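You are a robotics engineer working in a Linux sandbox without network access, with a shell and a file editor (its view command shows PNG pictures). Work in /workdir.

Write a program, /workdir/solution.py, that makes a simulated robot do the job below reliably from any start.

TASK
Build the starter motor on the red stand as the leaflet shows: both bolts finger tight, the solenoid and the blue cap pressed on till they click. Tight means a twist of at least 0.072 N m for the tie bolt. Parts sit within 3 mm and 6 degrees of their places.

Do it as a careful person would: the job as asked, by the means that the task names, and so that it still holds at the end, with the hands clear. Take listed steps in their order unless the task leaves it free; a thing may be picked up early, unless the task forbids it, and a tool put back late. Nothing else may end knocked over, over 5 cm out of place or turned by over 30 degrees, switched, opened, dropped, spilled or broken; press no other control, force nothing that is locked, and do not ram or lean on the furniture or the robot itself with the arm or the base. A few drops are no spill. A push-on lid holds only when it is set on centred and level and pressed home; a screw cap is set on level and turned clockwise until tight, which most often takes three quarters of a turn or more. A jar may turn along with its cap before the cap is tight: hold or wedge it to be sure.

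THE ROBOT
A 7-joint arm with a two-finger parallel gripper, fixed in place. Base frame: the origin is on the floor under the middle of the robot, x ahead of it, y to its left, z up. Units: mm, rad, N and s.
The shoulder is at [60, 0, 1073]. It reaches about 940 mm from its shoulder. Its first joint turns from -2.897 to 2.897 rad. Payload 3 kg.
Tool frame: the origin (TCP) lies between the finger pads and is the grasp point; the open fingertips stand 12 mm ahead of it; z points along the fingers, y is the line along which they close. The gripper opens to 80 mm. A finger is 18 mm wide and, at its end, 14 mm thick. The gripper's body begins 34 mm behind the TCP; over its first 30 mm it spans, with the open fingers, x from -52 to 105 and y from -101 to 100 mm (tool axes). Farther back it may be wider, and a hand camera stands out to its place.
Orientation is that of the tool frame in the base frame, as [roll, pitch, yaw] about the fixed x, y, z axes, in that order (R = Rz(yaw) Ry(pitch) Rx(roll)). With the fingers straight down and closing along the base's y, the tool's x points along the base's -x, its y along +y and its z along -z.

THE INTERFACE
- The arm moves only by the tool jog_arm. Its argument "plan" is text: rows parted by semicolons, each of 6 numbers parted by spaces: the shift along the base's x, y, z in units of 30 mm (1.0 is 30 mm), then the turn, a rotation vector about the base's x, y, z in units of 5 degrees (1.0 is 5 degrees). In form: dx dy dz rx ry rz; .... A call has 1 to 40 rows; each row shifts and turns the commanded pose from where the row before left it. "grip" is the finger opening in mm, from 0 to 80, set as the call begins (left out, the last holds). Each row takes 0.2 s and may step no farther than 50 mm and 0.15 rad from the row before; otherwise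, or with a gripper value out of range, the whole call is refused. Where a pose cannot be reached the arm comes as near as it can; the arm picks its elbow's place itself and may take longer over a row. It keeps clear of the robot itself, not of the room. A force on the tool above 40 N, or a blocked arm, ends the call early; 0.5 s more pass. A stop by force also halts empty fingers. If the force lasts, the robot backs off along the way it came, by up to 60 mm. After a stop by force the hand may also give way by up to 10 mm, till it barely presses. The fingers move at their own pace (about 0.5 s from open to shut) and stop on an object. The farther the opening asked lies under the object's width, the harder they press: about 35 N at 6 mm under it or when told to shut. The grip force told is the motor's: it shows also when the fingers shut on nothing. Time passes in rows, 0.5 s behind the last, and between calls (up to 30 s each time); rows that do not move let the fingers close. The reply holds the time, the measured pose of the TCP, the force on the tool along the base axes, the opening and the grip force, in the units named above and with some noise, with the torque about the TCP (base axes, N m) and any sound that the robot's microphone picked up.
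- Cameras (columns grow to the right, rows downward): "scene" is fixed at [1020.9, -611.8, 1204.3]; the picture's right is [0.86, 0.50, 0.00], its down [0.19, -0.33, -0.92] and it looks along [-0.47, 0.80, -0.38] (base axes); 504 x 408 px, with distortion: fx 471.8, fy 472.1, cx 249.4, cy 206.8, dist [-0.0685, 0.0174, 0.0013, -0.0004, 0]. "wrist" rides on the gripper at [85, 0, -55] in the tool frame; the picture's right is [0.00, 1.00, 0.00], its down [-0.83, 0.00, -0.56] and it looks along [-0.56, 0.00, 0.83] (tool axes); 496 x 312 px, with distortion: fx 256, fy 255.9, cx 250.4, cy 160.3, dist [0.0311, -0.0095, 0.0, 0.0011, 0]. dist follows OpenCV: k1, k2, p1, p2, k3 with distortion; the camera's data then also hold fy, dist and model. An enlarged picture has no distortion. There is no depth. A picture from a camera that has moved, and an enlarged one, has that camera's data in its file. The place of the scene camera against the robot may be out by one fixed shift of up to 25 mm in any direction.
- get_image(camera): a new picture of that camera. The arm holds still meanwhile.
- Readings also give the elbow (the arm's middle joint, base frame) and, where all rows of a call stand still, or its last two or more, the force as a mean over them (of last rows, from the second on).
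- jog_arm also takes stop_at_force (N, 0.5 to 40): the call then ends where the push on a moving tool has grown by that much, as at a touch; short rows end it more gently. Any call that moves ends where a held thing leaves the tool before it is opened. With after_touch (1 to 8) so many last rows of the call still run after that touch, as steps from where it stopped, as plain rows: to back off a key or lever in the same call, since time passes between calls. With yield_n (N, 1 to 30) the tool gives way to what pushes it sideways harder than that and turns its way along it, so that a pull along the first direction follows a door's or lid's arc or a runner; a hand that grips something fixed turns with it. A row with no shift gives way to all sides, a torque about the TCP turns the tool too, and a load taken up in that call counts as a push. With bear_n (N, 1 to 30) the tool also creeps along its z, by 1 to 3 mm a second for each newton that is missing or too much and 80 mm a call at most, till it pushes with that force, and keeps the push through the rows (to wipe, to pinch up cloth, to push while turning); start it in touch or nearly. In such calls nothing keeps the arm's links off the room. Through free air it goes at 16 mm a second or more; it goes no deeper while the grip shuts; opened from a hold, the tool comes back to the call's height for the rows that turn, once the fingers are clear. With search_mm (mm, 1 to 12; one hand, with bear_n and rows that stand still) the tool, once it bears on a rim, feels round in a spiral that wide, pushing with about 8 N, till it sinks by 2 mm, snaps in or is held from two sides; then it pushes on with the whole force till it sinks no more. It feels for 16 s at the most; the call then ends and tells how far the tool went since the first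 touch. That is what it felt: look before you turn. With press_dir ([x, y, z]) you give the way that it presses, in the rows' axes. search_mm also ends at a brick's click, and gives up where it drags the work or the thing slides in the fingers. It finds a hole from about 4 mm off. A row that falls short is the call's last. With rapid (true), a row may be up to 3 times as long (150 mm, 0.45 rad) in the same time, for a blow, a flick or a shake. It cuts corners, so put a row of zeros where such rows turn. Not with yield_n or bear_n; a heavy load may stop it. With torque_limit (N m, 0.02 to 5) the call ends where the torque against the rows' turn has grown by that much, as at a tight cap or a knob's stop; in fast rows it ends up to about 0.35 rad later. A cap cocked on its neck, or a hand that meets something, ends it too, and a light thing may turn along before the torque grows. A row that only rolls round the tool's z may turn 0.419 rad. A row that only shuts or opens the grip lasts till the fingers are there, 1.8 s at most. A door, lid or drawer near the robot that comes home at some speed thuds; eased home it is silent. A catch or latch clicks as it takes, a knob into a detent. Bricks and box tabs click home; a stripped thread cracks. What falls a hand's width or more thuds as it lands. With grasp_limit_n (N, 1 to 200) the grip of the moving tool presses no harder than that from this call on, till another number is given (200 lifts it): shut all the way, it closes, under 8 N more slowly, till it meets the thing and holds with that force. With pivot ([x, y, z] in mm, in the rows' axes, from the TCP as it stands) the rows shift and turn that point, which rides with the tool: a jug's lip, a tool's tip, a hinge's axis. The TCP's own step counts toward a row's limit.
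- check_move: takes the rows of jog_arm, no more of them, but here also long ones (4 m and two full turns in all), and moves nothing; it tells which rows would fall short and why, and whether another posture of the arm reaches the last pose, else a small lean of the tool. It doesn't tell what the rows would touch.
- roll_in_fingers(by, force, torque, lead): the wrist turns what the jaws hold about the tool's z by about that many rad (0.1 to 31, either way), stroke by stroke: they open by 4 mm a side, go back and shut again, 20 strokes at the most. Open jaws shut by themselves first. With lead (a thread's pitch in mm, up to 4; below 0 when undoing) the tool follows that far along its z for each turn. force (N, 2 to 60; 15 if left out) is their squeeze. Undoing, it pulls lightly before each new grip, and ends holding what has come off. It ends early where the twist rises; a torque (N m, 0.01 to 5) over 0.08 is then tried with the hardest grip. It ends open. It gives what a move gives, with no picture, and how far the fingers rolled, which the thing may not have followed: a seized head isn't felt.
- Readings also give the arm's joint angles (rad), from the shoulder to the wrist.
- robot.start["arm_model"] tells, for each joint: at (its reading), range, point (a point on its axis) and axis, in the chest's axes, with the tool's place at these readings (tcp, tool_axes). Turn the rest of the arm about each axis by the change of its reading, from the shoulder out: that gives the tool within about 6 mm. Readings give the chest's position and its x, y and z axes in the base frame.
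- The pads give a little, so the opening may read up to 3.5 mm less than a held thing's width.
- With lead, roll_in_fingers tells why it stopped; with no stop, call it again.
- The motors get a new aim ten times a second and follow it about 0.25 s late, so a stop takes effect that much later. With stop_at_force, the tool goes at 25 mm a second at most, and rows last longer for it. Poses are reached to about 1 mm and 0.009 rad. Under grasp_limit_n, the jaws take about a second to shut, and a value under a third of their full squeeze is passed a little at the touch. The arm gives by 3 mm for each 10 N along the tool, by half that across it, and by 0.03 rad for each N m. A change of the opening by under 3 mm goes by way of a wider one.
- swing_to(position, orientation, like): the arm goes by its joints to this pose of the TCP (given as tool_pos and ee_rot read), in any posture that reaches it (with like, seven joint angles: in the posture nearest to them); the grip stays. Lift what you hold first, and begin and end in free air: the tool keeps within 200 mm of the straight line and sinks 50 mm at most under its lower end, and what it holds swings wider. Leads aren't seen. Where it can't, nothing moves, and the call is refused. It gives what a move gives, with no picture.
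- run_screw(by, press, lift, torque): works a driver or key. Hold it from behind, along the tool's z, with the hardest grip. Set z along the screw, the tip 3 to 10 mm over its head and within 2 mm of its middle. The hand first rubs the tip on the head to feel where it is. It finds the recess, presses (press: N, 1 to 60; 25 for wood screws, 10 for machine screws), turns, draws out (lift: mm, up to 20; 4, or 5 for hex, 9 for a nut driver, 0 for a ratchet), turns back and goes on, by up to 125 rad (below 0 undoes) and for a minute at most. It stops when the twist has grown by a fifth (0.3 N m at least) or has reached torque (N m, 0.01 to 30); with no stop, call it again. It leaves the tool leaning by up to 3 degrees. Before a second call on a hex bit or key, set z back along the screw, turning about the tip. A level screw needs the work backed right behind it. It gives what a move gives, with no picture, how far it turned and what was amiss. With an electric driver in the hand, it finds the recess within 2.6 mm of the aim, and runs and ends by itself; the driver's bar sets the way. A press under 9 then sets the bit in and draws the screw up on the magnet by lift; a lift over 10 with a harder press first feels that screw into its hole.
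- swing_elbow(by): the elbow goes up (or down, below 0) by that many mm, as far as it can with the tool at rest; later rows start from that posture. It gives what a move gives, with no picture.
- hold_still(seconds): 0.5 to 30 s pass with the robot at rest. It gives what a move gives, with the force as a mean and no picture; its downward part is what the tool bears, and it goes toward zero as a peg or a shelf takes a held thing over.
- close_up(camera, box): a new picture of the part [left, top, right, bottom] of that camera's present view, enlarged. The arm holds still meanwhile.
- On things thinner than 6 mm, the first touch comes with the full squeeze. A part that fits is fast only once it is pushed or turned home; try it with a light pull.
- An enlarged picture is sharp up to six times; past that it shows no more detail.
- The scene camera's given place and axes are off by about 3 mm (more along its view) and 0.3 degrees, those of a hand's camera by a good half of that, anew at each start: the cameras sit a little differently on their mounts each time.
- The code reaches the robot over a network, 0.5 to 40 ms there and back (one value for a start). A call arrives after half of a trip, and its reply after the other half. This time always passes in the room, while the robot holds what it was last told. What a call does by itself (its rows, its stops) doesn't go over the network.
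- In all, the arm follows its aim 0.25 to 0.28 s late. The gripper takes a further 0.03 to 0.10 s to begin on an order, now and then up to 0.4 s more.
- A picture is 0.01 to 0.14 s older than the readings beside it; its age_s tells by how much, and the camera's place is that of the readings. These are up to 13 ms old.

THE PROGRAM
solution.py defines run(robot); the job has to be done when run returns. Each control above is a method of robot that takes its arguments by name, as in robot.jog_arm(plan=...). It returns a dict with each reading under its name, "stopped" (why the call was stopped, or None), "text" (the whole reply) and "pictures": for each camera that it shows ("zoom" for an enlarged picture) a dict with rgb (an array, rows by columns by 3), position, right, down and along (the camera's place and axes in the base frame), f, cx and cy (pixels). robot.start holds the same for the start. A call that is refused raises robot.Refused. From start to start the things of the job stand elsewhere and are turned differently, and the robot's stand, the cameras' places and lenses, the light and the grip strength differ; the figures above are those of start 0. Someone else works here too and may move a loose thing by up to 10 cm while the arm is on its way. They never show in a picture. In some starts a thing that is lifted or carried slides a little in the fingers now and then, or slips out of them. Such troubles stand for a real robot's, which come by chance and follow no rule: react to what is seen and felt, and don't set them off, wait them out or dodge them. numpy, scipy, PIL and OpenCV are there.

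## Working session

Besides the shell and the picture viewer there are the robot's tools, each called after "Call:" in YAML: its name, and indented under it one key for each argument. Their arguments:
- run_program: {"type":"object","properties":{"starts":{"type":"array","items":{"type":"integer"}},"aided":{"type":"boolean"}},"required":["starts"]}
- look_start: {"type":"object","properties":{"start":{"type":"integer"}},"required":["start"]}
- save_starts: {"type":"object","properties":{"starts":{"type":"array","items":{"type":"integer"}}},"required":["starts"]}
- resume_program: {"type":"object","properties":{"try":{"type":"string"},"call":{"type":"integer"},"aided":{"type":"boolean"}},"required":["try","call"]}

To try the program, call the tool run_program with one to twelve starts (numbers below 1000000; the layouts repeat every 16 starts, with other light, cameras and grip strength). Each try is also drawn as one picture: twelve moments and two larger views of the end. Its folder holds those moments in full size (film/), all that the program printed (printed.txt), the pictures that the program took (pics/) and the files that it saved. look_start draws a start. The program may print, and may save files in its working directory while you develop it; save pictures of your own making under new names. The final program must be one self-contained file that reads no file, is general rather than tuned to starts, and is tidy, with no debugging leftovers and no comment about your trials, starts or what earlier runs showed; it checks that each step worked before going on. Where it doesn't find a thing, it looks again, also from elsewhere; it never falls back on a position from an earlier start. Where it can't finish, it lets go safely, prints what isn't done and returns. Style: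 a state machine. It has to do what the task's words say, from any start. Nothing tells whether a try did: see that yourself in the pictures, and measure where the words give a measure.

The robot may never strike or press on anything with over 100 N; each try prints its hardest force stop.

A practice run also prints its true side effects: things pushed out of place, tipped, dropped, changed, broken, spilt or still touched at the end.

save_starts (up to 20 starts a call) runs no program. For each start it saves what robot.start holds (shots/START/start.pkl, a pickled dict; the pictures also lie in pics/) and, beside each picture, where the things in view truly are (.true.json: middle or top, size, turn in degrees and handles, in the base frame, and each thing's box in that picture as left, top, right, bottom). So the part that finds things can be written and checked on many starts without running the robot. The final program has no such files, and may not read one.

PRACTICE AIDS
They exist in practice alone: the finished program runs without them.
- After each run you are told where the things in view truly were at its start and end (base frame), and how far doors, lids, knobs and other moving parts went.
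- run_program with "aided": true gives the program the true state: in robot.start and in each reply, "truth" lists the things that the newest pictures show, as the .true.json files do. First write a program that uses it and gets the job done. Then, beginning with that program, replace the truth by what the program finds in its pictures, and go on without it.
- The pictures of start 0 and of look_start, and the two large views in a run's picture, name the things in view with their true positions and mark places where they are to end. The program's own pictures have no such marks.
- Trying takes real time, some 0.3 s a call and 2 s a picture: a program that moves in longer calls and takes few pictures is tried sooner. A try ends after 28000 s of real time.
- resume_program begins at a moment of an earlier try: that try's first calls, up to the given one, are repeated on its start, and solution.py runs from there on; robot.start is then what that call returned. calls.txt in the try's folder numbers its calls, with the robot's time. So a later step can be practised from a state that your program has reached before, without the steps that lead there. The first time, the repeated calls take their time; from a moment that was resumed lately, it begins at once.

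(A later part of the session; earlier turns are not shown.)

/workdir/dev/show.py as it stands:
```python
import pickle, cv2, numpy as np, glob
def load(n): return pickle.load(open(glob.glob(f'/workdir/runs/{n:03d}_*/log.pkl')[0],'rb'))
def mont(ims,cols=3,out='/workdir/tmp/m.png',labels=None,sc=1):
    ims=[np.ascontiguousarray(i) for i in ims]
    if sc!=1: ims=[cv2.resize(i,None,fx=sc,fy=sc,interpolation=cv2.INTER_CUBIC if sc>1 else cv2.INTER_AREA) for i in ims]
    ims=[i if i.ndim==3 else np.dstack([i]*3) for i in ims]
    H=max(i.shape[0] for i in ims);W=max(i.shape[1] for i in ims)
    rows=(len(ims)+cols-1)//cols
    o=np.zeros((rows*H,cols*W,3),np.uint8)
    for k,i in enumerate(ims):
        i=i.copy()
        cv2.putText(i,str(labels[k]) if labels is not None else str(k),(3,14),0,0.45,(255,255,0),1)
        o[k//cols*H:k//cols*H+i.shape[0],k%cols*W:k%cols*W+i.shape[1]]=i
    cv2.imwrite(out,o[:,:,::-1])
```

```bash
cd /workdir; cat src/g_job*
```

```text
# ---------------------------------------------------------------------------- the job

def polar(bearing, radius, z):
    return apply(shift(*SHOULDER[:2]) @ turn('z', bearing), (radius, 0, z))


@dataclass(eq=False)
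class Outlook:
    """A view of the bench from above."""
    hand: np.ndarray
    target: np.ndarray
    picture: Picture = None


def outlooks_over(bench, turned):
    """Views that cover the bench: a sweep from the robot's side, and one from over the far parts."""
    bearings = bearing_of(bench.stand[:3, 3]) + turned + np.arange(84, -85, -14)
    for sweep, aside, slant, middle, radii in ((bearings, 0, 14, 590, (410, 600, 820)),
                                               (bearings[::-1] + 7, 180, 0, 760, (660, 860))):
        for bearing in sweep:
            hand = viewpoint(polar(bearing, middle, bench.height), bearing + aside, slant, 465, 0)
            for target in (polar(bearing, radius, bench.height) for radius in radii):
                (x, y, _), (hand_x, _, _) = apply(inv(bench.stand), [target, hand[:3, 3]])
                if abs(x - 60) < 640 and abs(y) < 350 and hand_x > -470:
                    yield Outlook(hand, target)


class Trouble(Exception):
    """The job cannot go on."""


class Bump(Exception):
    """The arm met something on its way."""


class Job:
    """The state machine. Each state is a method that returns the next state."""

    def __init__(self, robot):
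        self.robot = robot
        self.arm = Arm(robot)
        self.camera = HandCamera(robot, self.arm)
        self.steps = list(LEAFLET)
        self.tries = Counter()
        self.bench = self.errand = None
        self.held = None        # the part's pose in the hand
        self.source = None      # and where it was taken from
        self.views = []         # pictures of the part that is about to be taken
        self.outlooks = []      # the bench as it looked at first
        self.unsearched = []    # those outlooks from which a lost part has not been sought yet
        self.strays = []        # where and how it may lie
        self.doubts = []        # what is done but could not be confirmed
        self.trouble = None     # why the job was given up

    def run(self, state):
        while state:
            try:
                state = state()
            except Bump:
                state = self.draw_back
            except (Trouble, self.robot.Refused) as trouble:
                state = None if state == self.let_go else self.let_go if self.trouble else self.put_back
                self.trouble = self.trouble or trouble
        self.report()

    def report(self):
        if self.steps:
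            print(f'Stopped at the {self.step.kind.name}: {self.trouble}.')
            print('Not done:', ', '.join(step.kind.name for step in self.steps))
        else:
            print('The starter motor is built.')
        for doubt in self.doubts:
            print('Not confirmed:', doubt)

    # ------------------------------------------------------------------------ helpers

    @property
    def step(self):
        return self.steps[0]

    @property
    def part(self):
        return self.errand.part

    @property
    def seat(self):
        return self.bench.stand @ shift(*self.step.seat)

    def pin_offset(self):
        """How far the pin for a planet gear stands from its proper place."""
        if not self.errand.final or self.step.kind is not PLANET:
            return np.zeros(3)
        pins = apply(self.bench.fitted[1].pose, [(*pin, 54) for pin in PINS])
        return min(pins - self.seat[:3, 3], key=norm)

    def sunk(self, pose):
        """How far the part has to rise from this pose to come out of its hole."""
        return max(0, -self.bench.relief(self.part).gap(pose[:3, 3], 0)) * (lean_of(pose) < 20)

    def destination(self):
        """The hand's pose at which the part is let go, and how far above that it begins to engage."""
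        errand = self.errand
        drop, entry = errand.band.drop, self.part.kind.entry - self.step.proud
        if not errand.final:
            drop, entry = 0, self.sunk(errand.place)
        return shift(*self.pin_offset() + (0, 0, drop)) @ errand.place @ inv(self.held), entry - drop

    def above_part(self, hand, gap):
        """This pose of the hand, raised till the fingers are that far above the part."""
        return shift(z=self.part.top + gap - apply(hand, finger_points(self.errand.opening))[:, 2].min()) @ hand

    def holds(self):
        return self.arm.opening > max(2, self.errand.band.width - 5)

    def clicked(self):
        return 'snap' in self.arm.sounds or 'click' in self.arm.sounds

    def again(self, state, why, most):
        self.tries[why] += 1
        if self.tries[why] > most:
            raise Trouble(why)
        return state

    def travel(self, goal, opening):
        """Takes the empty hand to the goal. The fingers move only once they are clear."""
        route = high_route(self.bench, self.arm.aim, goal)
        if len(route) > 1 and route[0][2, 3] > self.arm.aim[2, 3] and abs(opening - self.arm.opening) > 1:
            self.arm.move(route.pop(0))
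        if self.arm.move(*route, grip=float(opening)):
            raise Bump

    def look_at(self, thing, heading, distance, margin=8):
        """A picture of a thing, from as near to this side and distance as the arm allows."""
        view = plan_view(self.bench, thing, heading, distance)
        if view is None:
            raise Trouble(f'there is no view of the {thing.kind.name}')
        self.travel(view, 80)
        return self.shoot(thing, margin)

    def shoot(self, thing, margin=8):
        """A picture of a thing that knows what else may hide it."""
        picture = self.camera.shoot(thing.bounds(margin))
        picture.screens += self.bench.solids_near(thing.middle, 130, thing.pose)
        return picture

    def look_out(self, outlook):
        if norm((outlook.hand - self.arm.aim)[:3, 3]) > 5:
            self.travel(outlook.hand, 80)
        return self.camera.shoot(outlook.target, 2.5)

    def two_views(self, thing, margin=8):
        """Pictures of a thing under the hand: one from here and one from farther round."""
        distance = 130 + thing.kind.height - thing.kind.bands[0].low
        return [self.shoot(thing, margin), self.look_at(thing, heading_of(self.arm.aim) + 50, distance, margin)]

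    def sits_right(self):
        kind, off = self.part.kind, inv(self.seat) @ self.part.pose
        turned = abs(wrap(yaw_of(off), kind.period)) if kind.keyed else 0
        return norm(off[:2, 3]) < 2.5 and off[2, 3] < self.step.proud + 1.6 and max(turned, lean_of(off)) < 3.5

    def carrier_swing(self, pictures):
        """Tells from the planet gears how far they have turned their carrier."""
        bench, bearings = self.bench, []
        for gear in (*bench.fitted[2:], self.part):
            gear.pose = refit(pictures, PLANET, gear.pose).pose
            x, y, _ = apply(inv(bench.stand), gear.middle)
            bearings.append(wrap(np.degrees(np.arctan2(-x, y)), 120))
        bench.fitted[1].pose = bench.stand @ shift(*LEAFLET[1].seat) @ turn('z', np.mean(bearings))
        return np.mean(bearings)

    def bolt_gap(self):
        return (inv(self.seat) @ self.part.pose)[2, 3]

    def straddle(self, bolt):
        """Sets the open fingers plumb around a bolt's head."""
        head, relief = apply(bolt.pose, (0, 0, BOLT.bands[0].low + 12.5)), self.bench.relief(bolt)
        hand = min((shift(*head) @ attitude(yaw_of(bolt.pose) + 30 + 60 * k) for k in range(6)),
                   key=lambda hand: arm_cost(relief, hand))
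        self.travel(shift(z=15) @ hand, 18)
        if self.arm.move(hand, step=3, stop_at_force=5) or self.arm.align(hand):
            raise Trouble("the fingers did not get around a bolt's head")

    def roll(self, turns, torque):
        """Turns a bolt in. Returns whether the twist rose to the torque, and how far the fingers rolled."""
        reply = self.robot.roll_in_fingers(by=float(2 * np.pi * turns), force=20, torque=torque, lead=BOLT_PITCH)
        self.arm.note(reply, disturbed=True)
        return 'torque asked' in (reply['stopped'] or ''), reply['fingers rolled'] / (2 * np.pi)

    # ------------------------------------------------------------------------ states: looking around

    def find_stand(self):
        if tries := self.tries['the red stand was not found']:
            bearing = (45, 0, -45)[tries - 1]
            self.arm.move(viewpoint(polar(bearing, 600, BENCH_HEIGHT), bearing, 25, 450), grip=80)
        overviews = [Picture(self.robot.get_image(camera=name)['pictures'][name]) for name in ('scene', 'wrist')]
        for place in itertools.chain(*map(red_patches, overviews)):
            self.arm.move(viewpoint(place, bearing_of(place), 18, 380), grip=80)
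            picture = self.camera.shoot(place, 1.7)
            chart = Chart(shift(*place[:2], BENCH_HEIGHT), (-160, 160), (-160, 160))
            scores = chart.circle_scores([picture], [((31, 72), (26, 75), (19.4, 75)), ((23, 72), (15, 75), (11.4, 76))])
            (_, motor), (_, solenoid) = (chart.peaks(score, 1)[0] for score in scores)
            apart = (solenoid - motor)[:2, 3]
            if abs(norm(apart) - SOLENOID_X) < 5:
                self.bench = Bench(motor @ turn('z', np.degrees(np.arctan2(apart[1], apart[0]))))
                return self.calibrate
        return self.again(self.find_stand, 'the red stand was not found', 3)

    def calibrate(self):
        stand = self.bench.stand
        middle = apply(stand, (20, 0, 65))
        corners = apply(stand, list(itertools.product((-36, 84), (-50, 50), (60, 77))))
        pictures = []
        for aside, slant, distance in ((0, 15, 300), (-80, 25, 200), (0, 50, 280), (0, 60, 170), (0, 10, 150), (80, 25, 200), (165, 15, 200)):
            self.arm.move(viewpoint(middle, bearing_of(middle) + aside, slant, distance))
            pictures.append(self.camera.shoot(corners, 6 if pictures else 1.7))
        stand, self.camera.mount = fit_mount(pictures, STAND, stand)
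        self.arm.rise(self.bench.height + 330 - self.arm.aim[2, 3])
        if likeness(pictures, STAND, stand) < 0.58:
            self.camera.mount = np.eye(4)
            return self.again(self.find_stand, 'the housing on the stand was not recognised', 2)
        self.bench = Bench(stand)
        self.bench.wood = np.median(pictures[0].tones.reshape(-1, 3), 0)
        return self.survey

    def survey(self):
        bench = self.bench
        outlooks = list(outlooks_over(bench, 5 * self.tries['parts are missing']))
        for outlook in outlooks:
            outlook.picture = self.look_out(outlook)
        self.outlooks = self.outlooks or outlooks
        pictures = [outlook.picture for outlook in outlooks]
        if bench.block is None:
            bench.find_block(pictures)
        for picture in pictures:
            picture.screens += bench.fixtures() + [(t.kind.solids, t.pose) for t in bench.loose if t.kind is ARMATURE]
        missing = Counter(step.kind for step in self.steps) - Counter(thing.kind for thing in bench.loose)
        bench.find_things(pictures, list(missing.elements()))
        if not bench.fitted:
            bench.find_clutter(pictures)
        if len(bench.loose) < len(self.steps) and not self.tries['parts are missing']:
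            return self.again(self.survey, 'parts are missing', 3)
        return self.choose

    def lose(self):
        """The part is not where it was thought to be: it fell, or someone moved it."""
        part = self.part
        if self.held is not None:
            part.pose, self.held = self.arm.pose @ self.held, None
            self.arm.grip(self.arm.opening + 10)
            self.arm.rise(40, step=8)
        self.bench.loose.remove(part)
        self.unsearched = sorted(self.outlooks, key=lambda outlook: norm(outlook.target - part.middle))
        self.strays = []
        if self.errand.final and norm((part.middle - self.seat[:3, 3])[:2]) < 30:
            self.strays = [Thing(part.kind, pose, 1) for pose in cocked_poses(part.kind, self.errand.place)]
        return self.again(self.examine, 'the part was lost', 8)

    def scan(self):
        """Looks over one more stretch of the bench for something that was not there at first."""
        stretch, self.unsearched = self.unsearched[:5], self.unsearched[5:]
        self.strays = [stray for outlook in self.outlooks if outlook in stretch
                       for stray in self.bench.find_strays(self.look_out(outlook), outlook.picture, self.part.kind)]
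        return self.examine if stretch else self.choose

    def examine(self):
        """Looks closely at what is most likely to be the lost part."""
        if not self.strays or (lead := likeliest(self.strays)).score < 0.13:
            return self.scan
        kind = lead.kind
        near = [stray for stray in self.strays if norm((stray.middle - lead.middle)[:2]) < 15 + kind.height / 3]
        self.strays = [stray for stray in self.strays if stray not in near]
        margin = 12 + max(norm(stray.middle - lead.middle) for stray in near)
        self.bench.loose.append(lead)
        pictures = [self.look_at(lead, bearing_of(lead.middle) + aside, 190 + kind.height / 2, margin)
                    for aside in (-20, 90)]
        self.bench.loose.remove(lead)
        found = find_fallen(pictures, kind, [stray.pose for stray in near])
        if found.score < 0.36:
            return self.examine
        self.part.pose, self.part.balked = found.pose, []
        self.bench.loose.append(self.part)
        return self.inspect if self.errand.final and self.sits_right() else self.choose

    # ------------------------------------------------------------------------ states: taking a part

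    def choose(self):
        """Decides which part to move next, how to hold it and where to take it."""
        bench = self.bench
        if self.trouble:
            return self.let_go
        if all(thing.kind is not self.step.kind for thing in bench.loose):
            return self.again(self.survey, 'parts are missing', 3)
        errands = [plan_parking(bench, part) for part in walled_in(bench)] if self.step.kind is RING else []
        self.errand = next((errand for errand in errands if errand.part), None) or plan_step(bench, self.step)
        if not self.errand.part:
            raise Trouble('the hand cannot get at the part')
        return self.again(self.locate, 'the part was tried too often', 14)

    def locate(self):
        part, kind, errand = self.part, self.part.kind, self.errand
        distance = 160 + kind.height - kind.bands[0].low * part.stands
        self.views = [self.look_at(part, heading_of(part.pose @ errand.grip), min(distance, 230))]
        self.arm.raise_elbow()
        seen = find_near(self.views, kind, part.pose, 6) if part.stands else part
        if kind in (ARMATURE, BOLT) or lean_of(seen.pose) > 0.01:
            pose = fit(self.views, kind.solids, seen.pose, (2, 2, 0, 0.03, 0.03, 0.05),
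                       reaches=(1.5, 1, 0.6, 0.3), about=shift(*seen.neck[:3, 3]))
            seen = Thing(kind, pose, likeness(self.views, kind.solids, pose))
        if seen.score < 0.27:
            return self.lose
        part.pose = seen.pose
        self.errand = plan_fitting(self.bench, part, self.step) if errand.final else plan_parking(self.bench, part)
        return self.approach if self.errand.part else self.choose

    def approach(self):
        part, kind, errand = self.part, self.part.kind, self.errand
        self.travel(self.above_part(part.pose @ errand.grip @ errand.skew, 15), errand.opening)
        picture = self.shoot(part, 5)
        lean = 0.03 * (lean_of(part.pose) > 0.01)
        pose = fit([*self.views, picture], kind.solids, part.pose, (2, 2, 0.2, lean, lean, 0.05),
                   about=shift(*part.neck[:3, 3]))
        in_sight = len(picture.outline(kind.solids, pose, 1)[0]) > 3 * kind.radius
        if in_sight and likeness([picture], kind.solids, pose) < 0.12:
            return self.again(self.locate, 'the part was not where it had been seen', 4)
        part.pose = pose
        return self.take

    def take(self):
        arm, part, errand = self.arm, self.part, self.errand
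        hand = part.pose @ errand.grip @ errand.skew
        arm.align(self.above_part(hand, 5))
        if arm.move(hand, step=3, stop_at_force=5):
            part.balked.append(hand)
            return self.back_off
        arm.grip(0)
        if not self.holds() or arm.opening > errand.band.width + 3:
            return self.back_off
        x, _, z, _, tilt, _ = row_between(np.eye(4), inv(arm.pose) @ hand)
        self.held = twist((x, 0, z, 0, tilt, 0)) @ inv(errand.grip)
        self.source = part.pose
        if (sunk := self.sunk(part.pose)) > 3:
            arm.move(shift(*part.pose[:3, 2] * (sunk + 3)) @ arm.aim, step=6)
        return self.carry

    def back_off(self):
        self.arm.grip(self.errand.opening)
        self.arm.move(self.above_part(self.arm.aim, 15), step=6)
        return self.again(self.locate, 'the part could not be gripped', 5)

    def carry(self):
        arm = self.arm
        home, entry = self.destination()
        goal = shift(z=entry + 8) @ home
        if self.holds():
            rows = low_route(self.bench, arm.aim, goal, self.part, self.held)
            if arm.follow(rows + [goal] * SETTLING_ROWS) and self.holds():
                raise Bump
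        return self.check_grip if self.holds() else self.lose

    def check_grip(self):
        """Sees how the part lies in the fingers now: it may have turned or slid."""
        part, kind, hand = self.part, self.part.kind, self.arm.pose
        part.pose = hand @ self.held
        pictures = [self.shoot(part, 12)]
        if not self.holds():
            return self.lose
        part.pose = find_in_hand(pictures, part, hand)
        self.held = inv(hand) @ part.pose
        return self.insert

    # ------------------------------------------------------------------------ states: fitting a part

    def insert(self):
        arm, final = self.arm, self.errand.final
        home, entry = self.destination()
        left = entry + 4
        arm.align(shift(z=left) @ home)
        for _ in range(5 * self.holds()):
            heights = [left]
            while heights[-1] > (1.5 if final and self.part.kind is CAN or self.errand.band.drop * final else -5):
                heights.append(heights[-1] - (3 if 6 < heights[-1] < left - 8 else 1))
            touched = arm.follow([shift(z=height - left) @ arm.aim for height in heights[1:]], stop_at_force=8)
            before = left = arm.pose[2, 3] - home[2, 3]
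            if left < 1.2 or not (touched and final and self.holds()):
                break
            arm.follow([arm.aim] * 4, bear_n=10, search_mm=3, press_dir=[0, 0, -1])
            left = arm.pose[2, 3] - home[2, 3]
            if left < 2 or before - left < 0.7 or norm((arm.pose - home)[:2, 3]) > 3:
                break
        if not self.holds():
            return self.release if left < entry + 4 else self.lose
        if left > 2.5:
            arm.rise(entry + 8 - left, step=5)
            return self.again(self.check_grip, 'the part would not go in', 4)
        return self.release

    def release(self):
        arm, part, errand = self.arm, self.part, self.errand
        if norm(astray := self.pin_offset()[:2]) > 0.6 and self.holds():
            arm.move(shift(*-astray, 1.5) @ arm.aim, step=1)
        part.pose, part.balked, self.held = errand.place, [], None
        arm.grip(errand.band.width + (6 if errand.final and not errand.band.drop else 16))
        arm.move(self.above_part(arm.aim, 15 + errand.band.drop), step=5)
        return self.inspect if errand.final else self.choose

    def inspect(self):
        part, kind = self.part, BOLT_HEAD if self.part.kind is BOLT else self.part.kind
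        pictures = self.two_views(Thing(kind, part.pose), {PLANET: 30, BOLT_HEAD: 16}.get(kind, 8))
        seen = refit(pictures, kind, part.pose)
        if seen.score < 0.3:
            return self.lose
        part.pose = seen.pose
        swung = kind is PLANET and abs(self.carrier_swing(pictures)) > 3.5 and self.steps[1].kind is not PLANET
        if swung or not self.sits_right():
            return self.again(self.locate, 'the part does not sit right', 4)
        return {'screw': self.run_down, 'press': self.press}.get(self.step.fastening, self.tick_off)

    def run_down(self):
        """Screws a bolt in till just short of the bracket, which one tight bolt alone would tip."""
        bolt = self.part
        self.straddle(bolt)
        reached, turns = self.roll(np.clip((self.bolt_gap() - 0.25) / BOLT_PITCH, 0.1, 4), 0.08)
        self.arm.rise(18, step=6)
        pictures = self.two_views(Thing(BOLT_HEAD, bolt.pose), 16)
        bolt.pose = likeliest(refit(pictures, BOLT_HEAD, shift(z=-sunk) @ bolt.pose, 1)
                              for sunk in np.arange(turns * BOLT_PITCH, -0.5, -1)).pose
        if self.bolt_gap() > (1.2 if reached else 0.6):
            return self.again(self.run_down, 'the bolt does not go in', 7)
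        return self.tighten if self.bench.fitted[-1].kind is BOLT else self.tick_off

    def tighten(self):
        """Tightens the two bolts in turn, till neither gives any more."""
        done = self.tries['tighten']
        self.tries['tighten'] += 1
        torque = (0.06, 0.14)[done] if done < 2 else 0.1
        firm = done >= 2
        for bolt in (self.bench.fitted[-1], self.part):
            self.straddle(bolt)
            reached, turns = self.roll(0.3 if done == 1 else 0.6, torque)
            firm = firm and reached and turns < 0.05
            self.arm.rise(18, step=6)
            picture = self.shoot(Thing(BOLT_HEAD, bolt.pose), 16)
            bolt.pose[:3, :3] = refit([picture], BOLT_HEAD, bolt.pose, 1).pose[:3, :3]
        if not firm and done < 6:
            return self.tighten
        if not firm:
            self.doubts.append('that the tie bolts are tight')
        return self.tick_off

    def press(self):
        """Presses on the part with the shut fingertips till it clicks."""
        arm, part = self.arm, self.part
        if not self.clicked():
            top, relief = shift(*part.middle[:2], part.top), self.bench.relief(part)
            hand = min((top @ attitude(yaw_of(self.seat) + side, tilt) @ shift(-6 * np.sign(tilt), 0, -12)
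                        for side in (0, 180) for tilt in range(-30, 31, 10)), key=lambda hand: arm_cost(relief, hand))
            self.travel(shift(z=8) @ hand, 0)
            if arm.rise(-20, step=1.2, stop_at_force=4):
                arm.rise(-7, step=1.5)
            arm.rise(25, step=5)
        return self.tick_off if self.clicked() else self.again(self.locate, 'the part does not click', 3)

    def tick_off(self):
        self.bench.loose.remove(self.part)
        self.bench.fitted.append(self.part)
        self.steps.pop(0)
        self.tries.clear()
        self.arm.sounds = ''
        return self.choose if self.steps else self.finish

    def finish(self):
        self.arm.rise(80)

    # ------------------------------------------------------------------------ states: giving way

    def draw_back(self):
        """Takes the hand up from whatever it has met, and tries another way."""
        self.again(None, 'the arm met something on its way', 2)
        self.arm.rise(40, step=8)
        if self.held is not None:
            return self.carry
        if not self.errand:
            return self.survey
        self.part.balked.append(self.part.pose @ self.errand.grip @ self.errand.skew)
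        return self.inspect if self.errand.final and self.sits_right() else self.choose

    def put_back(self):
        """Sets out to leave what the hand holds where it was taken from."""
        if self.held is None:
            return self.let_go
        self.errand = replace(self.errand, place=self.source, final=False)
        return self.carry

    def let_go(self):
        self.arm.grip(self.arm.opening + 10)
        self.arm.rise(max(BENCH_HEIGHT + 330 - self.arm.aim[2, 3], 10), step=10)


def run(robot):
    job = Job(robot)
    job.run(job.find_stand)
```

```bash
cd /workdir; cat dev/t_log.py dev/build.sh dev/s.sh dev/w.sh dev/snap.py dev/resume.py dev/sub.py; ls dev; ls; ls tries | tail -5; nproc
```

```text
# ======== development tail: logging, snapshots, resuming
import pickle as _pk, time as _t, traceback as _tb, base64 as _b64, zlib as _z, re as _re
RESUME = None
STOP_AT = None
def _six(T): return ' '.join(f'{v:.2f}' for v in np.r_[T[:3,3],np.degrees(Rotation.from_matrix(T[:3,:3]).as_euler('xyz'))])
class _Log:
    n=0; pic=0; state=''; job=None; f=None; snaps={}; pics=[]; truth=None
def _say(*a):
    print(*a,file=_Log.f,flush=True)
class _Proxy:
    def __init__(s,r): s._r=r; s.start=r.start; s.Refused=r.Refused
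    def __getattr__(s,name):
        fn=getattr(s._r,name)
        def call(**k):
            _Log.n+=1
            r=fn(**k)
            if r.get('truth'): _Log.truth=r['truth']
            if 'tool_pos' in r and name not in('get_image',) and (_Log.state not in('survey','calibrate','find_stand','scan') or r['stopped']):
                kk={a:b for a,b in k.items() if a!='plan'}
                extra=[l for l in r['text'].split('\n') if not _re.match(r'(time_s|tool_pos|ee_rot|ft_force|wrist_torque|gripper_width|grip_force|joint angles|joints allow|mean force|elbow|chest|$)',l)]
                _say(f"    #{_Log.n} {name} {k.get('plan','').count(';')+1} {kk} t={r['time_s']} p={r['tool_pos']} F={r['ft_force']} w={r['gripper_width']} g={r['grip_force']}",' | '.join(extra).replace('the force on the tool changed by as much as was asked; the commanded pose now lies on the row\'s line, as far along as the tool got','TOUCH').replace('the commanded pose is now the measured one','RESET')[:600])
            return r
        return call
_like=likeness
def likeness(pictures,solids,pose,gap=0.8):
    v=_like(pictures,solids,pose,gap); j=_Log.job
    if _Log.state not in('survey','find_stand') and gap<1.4:
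        for p in pictures:
            if not hasattr(p,'num'):
                p.num=len(_Log.pics); _Log.pics.append(dict(jpg=cv2.imencode('.png',p.rgb)[1],f=p.f,middle=p.middle,pose=p.pose,told=p.told,hand=p.screens[0][1] if p.screens else None,w=getattr(p,'w',80),state=_Log.state,n=_Log.n,fits=[]))
            _Log.pics[p.num]['fits'].append((next((k.name for k in (*KINDS,BOLT_HEAD) if k.solids is solids),'stand'),pose))
        if _Log.state not in('examine','run_down'): _say(f'  see {[p.num for p in pictures]} {v:.2f} stand[{_six(inv(j.bench.stand)@pose)}]', f'grip[{_six(inv(j.arm.pose)@pose@j.errand.grip)}]' if j.held is not None else '')
    return v
_lk=likeliest
def likeliest(things):
    things=list(things); t=_lk(things); j=_Log.job
    _say(f'  best {len(_Log.pics)-1} {t.score:.2f} stand[{_six(inv(j.bench.stand)@t.pose)}] lean {lean_of(t.pose):.0f} of',' '.join(f'{x.score:.2f}/{lean_of(x.pose):.0f}' for x in sorted(things,key=lambda x:-x.score)[1:6])); return t
_shoot=HandCamera.shoot
def _sh(s,*a,**k):
    p=_shoot(s,*a,**k); p.w=s.arm.opening; return p
HandCamera.shoot=_sh
def _pack(p): return dict(jpg=cv2.imencode('.jpg',p.rgb,[1,90])[1].tobytes(),f=p.f,middle=p.middle,pose=p.pose,told=p.told,hand=p.screens[0][1])
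def _unpack(d):
    T=d['told']; return Picture(dict(rgb=cv2.imdecode(np.frombuffer(d['jpg'],np.uint8),1),f=d['f'],cx=d['middle'][0],cy=d['middle'][1],position=T[:3,3],right=T[:3,0],down=T[:3,1],along=T[:3,2]),inv(T)@d['pose'],[(finger_boxes(80),d['hand'])])
_fs=Bench.find_strays; _Log.scans=[]
def _fs2(s,p,e,k):
    _Log.scans.append((_Log.n,_pack(p),[o.picture for o in _Log.job.outlooks].index(e),k.name)); return _fs(s,p,e,k)
Bench.find_strays=_fs2
_note=Arm.note
def _nt(s,reply,*a,**k):
    aim=s.aim; r=_note(s,reply,*a,**k)
    if aim is not None: _Log.errs.append((_Log.n,_Log.state,bool(r),aim,s.pose,s.aim,reply.get('elbow'),reply.get('joint angles')))
    return r
Arm.note=_nt; _Log.errs=[]
_again=Job.again
def _ag(s,state,why,most):
    if 'too often' not in why: _say('  AGAIN',why)
    return _again(s,state,why,most)
Job.again=_ag
def _enc(o):
    if isinstance(o,Kind): return ('K',o.name)
    if isinstance(o,Thing): return ('T',id(o),{k:_enc(v) for k,v in vars(o).items()})
    if isinstance(o,Errand): return ('G',{k:_enc(v) for k,v in vars(o).items()})
    if isinstance(o,Band): return ('B',dict(vars(o)))
    if isinstance(o,Prism): return ('P',o.corners,o.foot,o.top)
    if isinstance(o,list): return [_enc(x) for x in o]
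    return o.copy() if isinstance(o,np.ndarray) else o
def _dec(o,memo):
    if isinstance(o,list): return [_dec(x,memo) for x in o]
    if isinstance(o,tuple) and isinstance(o[0],str):
        if o[0]=='K': return next(k for k in KINDS if k.name==o[1])
        if o[0]=='T': return memo.setdefault(o[1],Thing(**{k:_dec(v,memo) for k,v in o[2].items()}))
        if o[0]=='G': return Errand(**{k:_dec(v,memo) for k,v in o[1].items()})
        if o[0]=='B': return Band(**o[1])
        if o[0]=='P': return Prism(*o[1:])
    return o
def _snap(j):
    b=j.bench
    return dict(state=_Log.state,steps=len(j.steps),aim=j.arm.aim,mount=j.camera.mount,stand=b.stand,
        bench={k:_enc(v) for k,v in vars(b).items() if k not in('chart','stand','clutter')},clutter=_z.compress(b.clutter.tobytes()),job={k:_enc(getattr(j,k)) for k in('errand','held','source')})
def _wrap(name):
    fn=getattr(Job,name)
    def state(s):
        _Log.state=name
        if s.bench and name!='scan': _Log.snaps[_Log.n]=_snap(s)
        _say(f'{name.upper()} {s.step.kind.name if s.steps else ""} call={_Log.n} cpu={_t.process_time():.0f} real={_t.time()-_Log.t0:.0f}')
        if STOP_AT and STOP_AT==(name,len(s.steps)): return None
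        e=s.errand
        if name=='approach': _say(f'  {e.part.kind.name} cost {e.cost:.1f} tilt {180-lean_of(e.grip):.0f} lean {180-lean_of(e.part.pose@e.grip):.0f} open {e.opening} skew {lean_of(e.skew):.0f},{e.skew[1,3]:.0f} {"" if e.final else "PARK"}')
        r=fn(s)
        if name=='scan' and s.strays: _say('  strays',[(round(float(t.score),2),apply(inv(s.bench.stand),t.middle).round().astype(int).tolist(),round(lean_of(t.pose))) for t in sorted(s.strays,key=lambda t:-t.score)[:3]])
        if name=='survey': _say('  found',len(s.bench.loose),[(t.kind.name[:9],round(float(t.score),2)) for t in s.bench.loose if 0<t.score<0.5])
        return r
    setattr(Job,name,state)
_names=list(vars(Job)); 
for _n in _names[_names.index('find_stand'):_names.index('let_go')+1]:
    if getattr(Job,_n).__code__.co_argcount==1 and _n not in('holds','clicked'): _wrap(_n)
def run(robot):
    _Log.f=open('log.txt','w'); _Log.t0=_t.time()
    try:
        if RESUME: _Log.n=RESUME[0]
        j=_Log.job=Job(_Proxy(robot)); first='find_stand'
        if RESUME:
            d=_pk.loads(_z.decompress(_b64.b64decode(RESUME[1]))); memo={}
            j.steps=j.steps[-d['steps']:]; j.arm.aim=d['aim']; j.arm.samples=6; j.camera.mount=d['mount']; j.bench=Bench(d['stand']); first=RESUME[2] or d['state']
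            j.bench.clutter=np.frombuffer(_z.decompress(d['clutter']),np.uint8).reshape(j.bench.clutter.shape).copy()
            j.outlooks=[Outlook(h,t,_unpack(p)) for h,t,p in d['outlooks']]
            for k,v in d['bench'].items(): setattr(j.bench,k,_dec(v,memo))
            for k,v in d['job'].items(): setattr(j,k,_dec(v,memo))
        j.run(getattr(j,first))
    except Exception:
        print(_tb.format_exc()[-900:]); _say(_tb.format_exc())
    _say(f'END left={len(_Log.job.steps)} call={_Log.n} cpu={_t.process_time():.0f} real={_t.time()-_Log.t0:.0f}')
    _pk.dump(dict(snaps=_Log.snaps,pics=_Log.pics,errs=_Log.errs,outlooks=[(o.hand,o.target,_pack(o.picture)) for o in _Log.job.outlooks],scans=_Log.scans),open('log.pkl','wb'))
#!/bin/bash
# build.sh [tail file]: joins the sources (and a development tail) into solution.py
cd /workdir; cat src/[a-z]_*.py $@ > solution.py; python3 -m py_compile solution.py
#!/bin/bash
# s.sh RUN: the troubles of each start
for d in /workdir/runs/$(printf %03d $1)_start*; do echo "== $(basename $d)"; python3 - $d/log.txt <<'P'
import sys,re
st='';out=[]
for l in open(sys.argv[1]):
    l=l.rstrip()
    if re.match('[A-Z_]+ ',l) and 'call=' in l: st=re.sub(r' cpu.*','',l).replace('call=','@')
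    t=None
    if 'AGAIN' in l and 'bolt does not go in' not in l and 'come tight' not in l: t=l.strip()[6:]
    elif re.search('leant|left the tool|thud|crack|search_mm|RESET|blocked|fell short',l): t=re.sub(r'jog_arm|\{[^}]*\}| t=\S+| g=\S+|F=\[.*?\]','',l).strip().replace('the tool went since the first touch','went').replace('it sank and bears again, or is held from two sides','SANK')[:170]
    elif l.startswith('END') or 'Error' in l: t=l
    if t:
        if out and out[-1][1]==t: out[-1][2]+=1
        else: out.append([st,t,1])
for s,t,n in out: print(' ',s if not t.startswith('END') else '',':',t,f'x{n}' if n>1 else '')
P
done
#!/bin/bash
# w.sh RUN START FROM TO [all]: the log between two calls
python3 - "$@" <<'P'
import sys,re
run,st,a,b=map(int,sys.argv[1:5]); n=0; full=len(sys.argv)>5
for l in open(f'/workdir/runs/{run:03d}_start{st}/log.txt'):
    l=l.rstrip(); m=re.search(r'call=(\d+)|#(\d+)',l)
    if m: n=int(m[1] or m[2])
    if not a<=n<=b: continue
    if l.strip().startswith('#') and not full and not re.search('stopped|search|leant|heard|roll_in',l): continue
    if 'call=' in l and not full and not re.match('LOCATE|INSPECT|LOSE|SCAN|CHECK|TIGHT|RUN',l): continue
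    l=re.sub(r' cpu=.*| t=\S+| g=\S+|jog_arm |stops so far[^|]*\|?|\{\} ','',l).replace('the tool went since the first touch','went').replace('it sank and bears again, or is held from two sides','SANK').replace('stopped in row','row')
    l=re.sub(r'\{[^}]*search[^}]*\}','SEARCH',l); l=re.sub(r"\{'stop_at_force': (\d+)\}",r'F\1',l); l=re.sub(r'(-?\d+\.\d)\d(?=[ \]])(?! stand)(?! of)',r'\1',l) if 'see' in l else l
    print(l.strip()[:200])
P
from lib import *
import zlib as _z
_src=open('t_log.py').read()
exec("def _enc"+_src.split("def _enc")[1].split("def _snap")[0])
exec("def _unpack"+_src.split("def _unpack")[1].split("_fs=")[0])
def bench_at(D,n):
    d=[s for c,s in D['snaps'].items() if c<=n][-1]; memo={}
    b=Bench(d['stand'])
    b.clutter=np.frombuffer(_z.decompress(d['clutter']),np.uint8).reshape(b.clutter.shape).copy()
    for k,v in d['bench'].items(): setattr(b,k,_dec(v,memo))
    return b,_dec(d['job']['errand'],memo),_dec(d['job']['held'],memo)
def outlook_pics(D): return [_unpack(p) for h,t,p in D['outlooks']]
unpack=_unpack
"""resume.py RUN START CALL [state] [stopstate stepsleft]: builds solution.py that goes on from that snapshot"""
import sys,pickle,zlib,base64,subprocess,glob
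run,start,call=map(int,sys.argv[1:4]); st=sys.argv[4] if len(sys.argv)>4 and sys.argv[4]!='-' else None
D=pickle.load(open(glob.glob(f'/workdir/runs/{run:03d}_start{start}*/log.pkl')[0],'rb')); d=D['snaps'][call]; d['outlooks']=D['outlooks']
subprocess.run('/workdir/dev/build.sh dev/t_log.py',shell=True)
s=open('/workdir/solution.py').read()
s=s.replace('RESUME = None',f'RESUME = ({call},{base64.b64encode(zlib.compress(pickle.dumps(d)))!r},{st!r})')
if len(sys.argv)>5: s=s.replace('STOP_AT = None',f'STOP_AT = ({sys.argv[5]!r},{sys.argv[6]})')
open('/workdir/solution.py','w').write(s); print(d['state'],d['steps'])
def sub(f,a,b,n=1):
    f='/workdir/'+f; s=open(f).read(); assert s.count(a)>=1,(f,a); open(f,'w').write(s.replace(a,b) if n==0 else s.replace(a,b,n))
base.py
benches.pkl
build.sh
cal.py
cal6.pkl
cal6_0.99.pkl
cal6_1.0.pkl
cal6_1.01.pkl
cal6b.pkl
cal8_0.pkl
cal8_12.pkl
cal8_13.pkl
cal8_2.pkl
cal8_3.pkl
cal8_4.pkl
cal8_6.pkl
cal8_7.pkl
dims.py
k2.py
k3.py
kin.py
l.sh
lib.py
maps.py
mkb.py
mo.py
mont.py
p1.py
p2.py
p3.py
p4.py
q.py
q1.py
q2.py
q3.py
rect.py
resume.py
s.sh
sheet.py
show.py
snap.py
sub.py
sv.py
t1.py
t2.py
t3.py
t_collect.py
t_log.py
t_settle.py
t_stand.py
t_survey.py
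t_x.py
v.py
w.sh
world.py
__pycache__
dev
pics
runs
shots
solution.py
src
start0
tmp
2ls: cannot access 'tries': No such file or directory
```

```bash
cd /workdir; dev/s.sh 27 | cut -c1-190; cat dev/lib.py dev/maps.py | head -120
```

```text
== 027_start48
  BACK_OFF pinion drive @79 : the part could not be gripped 
  INSERT planet gear @157 : #163  4  p=[580.5, 294.6, 851.2]  w=16.4 went: [-2.7, -3.7, -0.6] 
  LOSE planet gear @169 : the part was lost 
  INSERT planet gear @183 : #186  4  p=[586.7, 296.4, 866.9]  w=16.1 went: [2.7, -1.6, -0.2] 
  INSERT planet gear @183 : the part would not go in 
  INSERT planet gear @188 : #194  4  p=[581.4, 294.3, 855.9]  w=16.1 went: [-2.0, -3.3, -11.0] | stopped in row 4: SANK; RESET 
  LOSE planet gear @200 : the part was lost 
  INSERT planet gear @217 : #223  4  p=[581.3, 295.7, 854.4]  w=16.4 went: [-1.8, -1.4, -11.6] | stopped in row 4: SANK; RESET 
  INSPECT planet gear @247 : the part does not sit right 
  INSERT planet gear @263 : #268  4  p=[599.4, 279.4, 856.9]  w=16.0 went: [-2.9, -2.6, -11.0] | stopped in row 4: SANK; RESET 
  TAKE tie bolt @404 : #408  12  p=[517.5, 467.4, 926.9]  w=0.0 stopped in row 7: the held thing left the tool; RESET 
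  LOSE tie bolt @408 : the part was lost 
   : END left=5 call=565 cpu=287 real=1468 
== 027_start49
  INSERT pinion drive @90 : #94  4  p=[678.6, 84.7, 834.6]  w=23.1 went: [-1.5, 0.0, -0.4] | stopped in row 4: SANK; RESET 
  CARRY bearing disc @215 : #216  25  p=[784.7, 79.4, 819.9]  w=0.2 stopped in row 13: the held thing left the tool; RESET 
  LOSE bearing disc @216 : the part was lost 
   : END left=0 call=557 cpu=151 real=1467 
== 027_start51
  CARRY bearing disc @206 : #207  33  p=[643.9, 363.5, 784.9]  w=0.1 stopped in row 17: the held thing left the tool; RESET 
  LOSE bearing disc @207 : the part was lost 
  INSERT armature @254 : #260  4  p=[494.9, 468.3, 928.0]  w=23.5 went: [2.3, -2.0, -0.3] 
  TAKE tie bolt @381 : #386  12  p=[378.6, 679.1, 926.9]  w=0.1 stopped in row 8: the held thing left the tool; RESET 
  LOSE tie bolt @386 : the part was lost 
  BACK_OFF tie bolt @411 : the part could not be gripped x6
   : END left=5 call=474 cpu=175 real=1195 
== 027_start53
  APPROACH planet carrier @106 : the part was not where it had been seen 
  LOSE planet carrier @112 : the part was lost 
  CHOOSE planet carrier @226 : parts are missing x2
   : END left=16 call=351 cpu=197 real=931 
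== 027_start54
   : END left=0 call=509 cpu=140 real=1392 
== 027_start55
  INSERT armature @228 : #233  4  p=[423.1, 536.9, 931.2]  w=23.5 went: [2.5, -2.1, -0.1] 
  INSERT brush ring @274 : #279  4  p=[422.3, 541.0, 938.5]  w=46.7 went: [1.3, 0.8, -0.1] 
  TAKE return spring @473 : #475  9  p=[294.3, 716.9, 820.8]  w=26.5 the wrist leant on something, up to 16 N 
  TAKE return spring @473 : #476  2  p=[294.3, 716.9, 820.8]  w=10.4 the wrist leant on something, up to 17 N 
  CARRY return spring @476 : #477  40  p=[460.6, 499.9, 903.0]  w=10.0 the wrist leant on something, up to 9 N 
   : END left=0 call=540 cpu=153 real=1513 
== 027_start56
  APPROACH planet gear @164 : the part was not where it had been seen 
  CARRY brush ring @272 : #273  40  p=[442.9, 287.5, 770.5]  w=0.0 stopped in row 18: the held thing left the tool; RESET 
  LOSE brush ring @273 : the part was lost 
  CARRY tie bolt @339 : #340  37  p=[467.7, 584.1, 902.6]  w=0.2 stopped in row 21: the held thing left the tool; RESET 
  LOSE tie bolt @340 : the part was lost 
   : END left=5 call=401 cpu=186 real=1117 
== 027_start58
  INSERT planet gear @152 : #155  4  p=[444.2, 438.5, 856.4]  w=16.9 went: [-0.1, 0.0, -9.3] | stopped in row 4: SANK; RESET 
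  INSERT planet gear @173 : #176  4  p=[459.6, 420.0, 857.2]  w=16.1 went: [-0.5, -2.0, -1.4] 
  INSPECT planet gear @178 : the part does not sit right 
  INSERT planet gear @193 : #198  4  p=[459.8, 423.3, 857.3]  w=16.4 went: [-0.4, -0.3, -9.7] | stopped in row 4: SANK; RESET 
  INSPECT planet gear @201 : the part does not sit right 
   : END left=0 call=578 cpu=157 real=1544 
== 027_start59
  INSERT planet gear @156 : #159  4  p=[297.7, 512.0, 852.6]  w=16.9 went: [-3.1, 1.4, -0.2] 
  INSPECT planet gear @187 : the part does not sit right x2
  CARRY brush ring @319 : #320  40  p=[251.6, 425.4, 914.1]  w=0.0 stopped in row 33: the held thing left the tool; RESET 
  LOSE brush ring @320 : the part was lost 
  CARRY brush ring @342 : #343  30  p=[249.8, 424.8, 957.9]  w=0.0 heard: thud | stopped in row 16: the held thing left the tool; RESET 
  LOSE brush ring @343 : the part was lost 
  CARRY brush ring @365 : #366  30  p=[251.1, 421.2, 834.8]  w=0.0 stopped in row 10: the held thing left the tool; RESET 
  LOSE brush ring @366 : the part was lost 
   : END left=5 call=543 cpu=222 real=1440 
== 027_start60
  APPROACH planet gear @148 : the part was not where it had been seen 
  LOSE planet gear @154 : the part was lost 
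  INSPECT planet gear @205 : the part does not sit right x2
  INSERT bearing disc @311 : #314  4  p=[630.3, -63.9, 869.3]  w=20.8 went: [0.2, 1.1, 0.1] | stops so far: 1, the hardest at 40 N | stopped in row 4: the force on the tool passed its limit 
  LOSE armature @331 : #333  9  p=[631.9, -64.5, 1000.6]  w=17.7 heard: thud, thud | stops so far: 1, the hardest at 40 N 
  LOSE armature @331 : the part was lost 
   : END left=10 call=376 cpu=144 real=960 
== 027_start61
  CARRY planet gear @132 : #133  31  p=[307.1, 451.7, 793.8]  w=0.0 stopped in row 15: the held thing left the tool; RESET 
  LOSE planet gear @133 : the part was lost 
  CARRY rear bracket @336 : #337  30  p=[557.1, 297.1, 808.9]  w=0.1 stopped in row 10: the held thing left the tool; RESET 
  LOSE rear bracket @337 : the part was lost 
  TAKE tie bolt @423 : #427  12  p=[308.3, 608.2, 937.2]  w=0.0 stopped in row 9: the held thing left the tool; RESET 
  LOSE tie bolt @427 : the part was lost 
  BACK_OFF tie bolt @464 : the part could not be gripped x6
   : END left=5 call=524 cpu=224 real=1298 
== 027_start62
  INSERT pinion drive @93 : #98  4  p=[632.1, 86.9, 833.1]  w=22.7 went: [1.7, 2.2, -0.8] | stopped in row 4: SANK; RESET 
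  APPROACH planet gear @173 : #174  20  p=[785.2, 409.3, 841.0]  w=80.0 stops so far: 1, the hardest at 48 N | stopped in row 16: the force on the tool passed its limit at 48 N (the readings
  DRAW_BACK planet gear @174 : the arm met something on its way 
  INSERT armature @251 : #254  4  p=[630.2, 82.7, 928.3]  w=23.7 went: [0.0, -2.7, -0.6] | stops so far: 1, the hardest at 48 N 
   : END left=6 call=352 cpu=121 real=1036 
import glob,sys,time
from show import *
for f in sorted(glob.glob('/workdir/src/[a-y]_*.py')): exec(compile(open(f).read(),f,'exec'))
np.set_printoptions(suppress=True,linewidth=200,precision=2)
def overlay(p,things,sc=2,flip=True,gap=0.8):
    im=cv2.resize(p.rgb,None,fx=sc,fy=sc,interpolation=cv2.INTER_CUBIC)
    for solids,pose in things:
        for u,v in p.outline(solids,pose,gap)[1]:
            x,y=int(round((u+.5)*sc-.5)),int(round((v+.5)*sc-.5)); im[y,x]=(0,255,0)
    return im[::-1,::-1] if flip else im
def six(T): return np.r_[T[:3,3],np.degrees(Rotation.from_matrix(T[:3,:3]).as_rotvec())]
def refine_shape(P,solids,poses,reach=0.6,skip=(),tie=True):
    """returns new solids with each lathe vertex refitted"""
    if not isinstance(poses,list): poses=[poses]*len(P)
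    O=[p.outline(solids,T,0.5) for p,T in zip(P,poses)]
    M=[]
    for p,T,(pts,px,n) in zip(P,poses,O):
        if len(pts)<5: continue
        sc=p.scale_at(apply(T,pts)).mean(); re=max(reach*sc,1.2)
        off,w=p.nearest_edges(px,n,re); w=w/(1+(off/(0.7*re))**2)**2
        J=np.stack([((p.project(apply(T,pts+e*0.01))-px)*n).sum(1)/0.01 for e in np.eye(3)],1)
        M.append(np.c_[pts,J,off,w,p.agreement(px,n)])
    M=np.vstack(M); out=[]; info=[]
    for si,s in enumerate(solids):
        if si in skip: out.append(s); continue
        if isinstance(s,Prism):
            txt=''
            for nn,o in zip(s.normals,s.offsets):
                m=(abs(M[:,:2]@nn-o)<1e-3)&(abs(s.distance(M[:,:3]))<1e-3)&(abs(M[:,2]-s.top)<1e-3)
                A=np.c_[M[m,3:5]@nn,M[m,5]];w=M[m,7]
                d=np.linalg.solve(A.T@(A*w[:,None])+np.eye(2)*20,A.T@(w*M[m,6])); txt+=f' n{nn} {o+d[0]:.2f} z{s.top+d[1]:.2f} ({M[m,8].mean() if m.any() else 0:.1f})'
            info.append(txt); out.append(s); continue
        rel=M[:,:2]-s.at; r=norm(rel,axis=1); Jr=(M[:,3:5]*rel).sum(1)/np.maximum(r,1e-6)
        n=len(s.section); A=np.eye(2*n+2)*30; b=np.zeros(2*n+2); q=[]
        for i,(ri,zi) in enumerate(s.section):
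            j=(i+1)%n; rj,zj=s.section[j]
            m=(abs(r-ri)<1e-3)&(abs(M[:,2]-zi)<1e-3); q.append((M[m,8].mean() if m.any() else 0,m.sum()))
            if ri==rj: m|=(abs(r-ri)<1e-3)&(M[:,2]>min(zi,zj)+1e-3)&(M[:,2]<max(zi,zj)-1e-3)
            B=np.zeros((m.sum(),2*n+2)); B[:,2*i]=Jr[m]; B[:,2*i+1]=M[m,5]
            if s.at.any(): B[:,-2:]=M[m,3:5]
            A+=B.T@(B*M[m,7:8]); b+=B.T@(M[m,7]*M[m,6])
            for k in (0,1):
                if s.section[i,k]==s.section[j,k]:
                    v=np.zeros(2*n+2); v[2*i+k]=1; v[2*j+k]=-1; A+=1e10*np.outer(v,v)
        d=np.linalg.solve(A,b); sec=np.round(s.section+d[:-2].reshape(-1,2)+1e-4,2); sec[s.section[:,0]==0,0]=0
        for i in range(n):
            for k in (0,1):
                if s.section[i,k]==s.section[i-1,k]: sec[i,k]=sec[i-1,k]
        out.append(Lathe(*sec,at=np.round(s.at+d[-2:],2)))
        info.append(' '.join(f'({a:g},{b_:g})'+(f'[{qq[0]:.1f}]' if qq[1] else '') for (a,b_),qq in zip(sec,q))+f' at {out[-1].at}')
    return out,info
def section_map(P,T,rmax,z0,z1,at=(0,0),res=0.1,solids=None):
    r=np.arange(0,rmax,res); z=np.arange(z1,z0,-res); acc=0
    for p in P:
        for a in np.radians(np.arange(0,360,6)):
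            X=np.stack(np.broadcast_arrays(at[0]+r*np.cos(a),at[1]+r*np.sin(a),z[:,None]),-1)
            px=p.project(apply(T,X)); t=p.project(apply(T,X+0.1*np.array([-np.sin(a),np.cos(a),0])))-px
            t/=norm(t,axis=2)[...,None]; e=sample(p.edge_field,px)
            acc=acc-(e[...,0]*(t[...,0]**2-t[...,1]**2)+e[...,1]*2*t[...,0]*t[...,1])
    return (np.clip(acc/acc.max(),0,1)**2*255).astype(np.uint8)
def load2(n,s): return pickle.load(open(f'/workdir/runs/{n:03d}_start{s}/log.pkl','rb'))
def mosaic(P,S,z=0,res=2.0,x=(-620,720),y=(-340,400)):
    X=apply(S,np.stack(np.broadcast_arrays(np.arange(*x,res)[None],np.arange(y[1],y[0],-res)[:,None],z),-1))
    out=np.zeros(X.shape,np.uint8); best=np.full(X.shape[:2],1e9)
    for p in P:
        px=p.project(X); d=norm((px-[248,156])/[248,156],axis=2)+1e10*~p.holds(px)
        m=d<best; best[m]=d[m]; out[m]=sample(cv2.GaussianBlur(p.rgb,(0,0),0.5*res),px)[m]
    return out
from snap import *
RUNS={0:(24,32),1:(23,17),2:(24,34),3:(24,35),4:(23,4),5:(24,37),6:(24,38),7:(24,39),8:(24,40),9:(23,25),10:(24,42),11:(24,43),12:(24,44),13:(24,45)}
KN={k.name:k for k in KINDS}
def first_bench(l):
    S,B,L,C=pickle.load(open('/workdir/dev/benches.pkl','rb'))[l]; b=Bench(S); b.block=B; b.clutter=C; b.loose=[Thing(KN[n],T) for n,T in L]; return b
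def draw(b,sc=0.42):
    X=np.stack(np.broadcast_arrays(np.arange(-520,660,1/sc)[None],np.arange(339,-260,-1/sc)[:,None],0),-1)
    h=-b.relief().gap(apply(b.stand,X),0)
    im=cv2.applyColorMap(np.clip(h*1.3,0,255).astype(np.uint8),cv2.COLORMAP_TURBO)[...,::-1].copy()
    for t in b.loose:
        p=apply(inv(b.stand),t.pose[:3,3]); 
        if t.kind not in(BOLT,ARMATURE): cv2.putText(im,t.kind.name.split()[-1][:4] if t.kind not in (RING,BRUSHES) else t.kind.name[:4],(int((p[0]+520)*sc)+5,int((339-p[1])*sc)),0,0.35,(255,255,255),1)
    im[-1]=255; im[:,-1]=255
    return im
if __name__=='__main__':
    B={l:first_bench(l) for l in RUNS}
    mont([draw(b) for b in B.values()],3,labels=[f'{l} sh={apply(inv(b.stand),SHOULDER)[:2].round()} n={len(b.loose)}' for l,b in B.items()])
```

```bash
cd /workdir; dev/w.sh 27 55 466 478 a | cut -c1-220; cat dev/mo.py; cat dev/kin.py | head -40; cd dev; python3 mo.py 27 55 473
```

```text
#466 4 t=1307.2 p=[461.0, 499.8, 912.1] F=[0.1, 0.5, 0.5] w=28.5
#467 19 {'grip': 80.0} p=[470.3, 499.0, 914.0] F=[-0.2, -0.2, 0.0] w=80.3
see [91, 92] 0.70 stand[56.4 0.1 53.8 -0.0 -0.0 30.0]
TICK_OFF solenoid core call=468
CHOOSE return spring call=468
LOCATE return spring call=468
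#469 40 {'grip': 80.0} p=[302.4, 727.1, 901.9] F=[0.4, -0.1, -0.5] w=80.3
#471 swing_elbow 1 {'by': 200} p=[302.4, 727.1, 901.9] F=[0.6, 0.1, 0.9] w=80.3 out of reach, approached as far as the arm can: row 1
see [93] 0.65 stand[-214.2 33.4 52.0 -0.0 -0.0 -20.4]
APPROACH return spring call=471
return spring cost 14.0 tilt 40 lean 40 open 26.0 skew 0,0
#472 31 {'grip': 26.0} p=[294.9, 714.3, 844.1] F=[0.5, 0.1, 0.8] w=26.5
see [94] 0.55 stand[-214.2 33.3 52.2 -0.0 -0.0 -20.8]
TAKE return spring call=473
#474 4 t=1332.8 p=[295.1, 714.8, 832.1] F=[0.3, -0.3, -0.2] w=26.5
#475 9 F5 p=[294.3, 716.9, 820.8] F=[0.0, 0.9, -0.2] w=26.5 the wrist leant on something, up to 16 N
#476 2 {'grip': 0.0} p=[294.3, 716.9, 820.8] F=[-0.5, 0.8, 4.5] w=10.4 the wrist leant on something, up to 17 N
CARRY return spring call=476
#477 40 t=1345.3 p=[460.6, 499.9, 903.0] F=[0.3, -0.4, -0.5] w=10.0 the wrist leant on something, up to 9 N
#478 6 t=1347.0 p=[460.0, 498.8, 885.4] F=[-0.7, 1.2, 0.1] w=10.0
CHECK_GRIP return spring call=478
see [95] 0.72 stand[56.7 -2.0 114.5 -0.0 -0.0 -48.2] grip[5.4 0.1 4.2 -7.6 -0.7 -9.1]
"""mo.py RUN START [call]: mosaic of the survey and the relief"""
from maps import *
run,start=map(int,sys.argv[1:3]); D=load2(run,start)
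n=int(sys.argv[3]) if len(sys.argv)>3 else next(c for c,s in D['snaps'].items() if s['state'] in('choose','locate'))
b,e,h=bench_at(D,n); P=outlook_pics(D)
m=mosaic(P,b.stand,res=1.25,x=(-600,700),y=(-280,340)); d=draw(b,0.8)
out=np.zeros((m.shape[0]+d.shape[0],m.shape[1],3),np.uint8); out[:m.shape[0]]=m; out[m.shape[0]:,64:64+d.shape[1]]=d
cv2.imwrite('/workdir/tmp/m.png',out[...,::-1]); print('shoulder',apply(inv(b.stand),SHOULDER))
from snap import *
import pickle,lib
M=pickle.load(open('/workdir/shots/0/start.pkl','rb'))['arm_model']
def fk(q):
    T=shift(z=1072.8); out=[]
    for a,p,ax,v in zip(M['at'],M['point'],M['axis'],q):
        out.append((apply(T,p),T[:3,:3]@ax)); T=T@shift(*p)@twist(np.r_[0,0,0,unit(np.array(ax))*(v-a)])@shift(*-np.array(p))
    return out
def err(pose,q):
    J=fk(q); F,room=posture(pose)
    return norm(J[4][0]-F[:3,3]),np.degrees(np.arccos(abs(J[4][1]@F[:3,0]).clip(0,1))),np.degrees(np.arccos((J[5][1]@F[:3,1]).clip(-1,1))),-room
if __name__=='__main__':
  E=[(e[4],e[7]) for s in (32,34,35,39,40,42,43,44) for e in load2(24,s)['errs'] if e[1] in('take','insert')]
  for w in (1,3,10):
    lib.SWIVEL=w; t=time.time()
    print(w,np.percentile([err(*e) for e in E],[50,90,100],axis=0).ravel(),(time.time()-t)/len(E))
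shoulder [ 128.66 -636.96  332.82]
```

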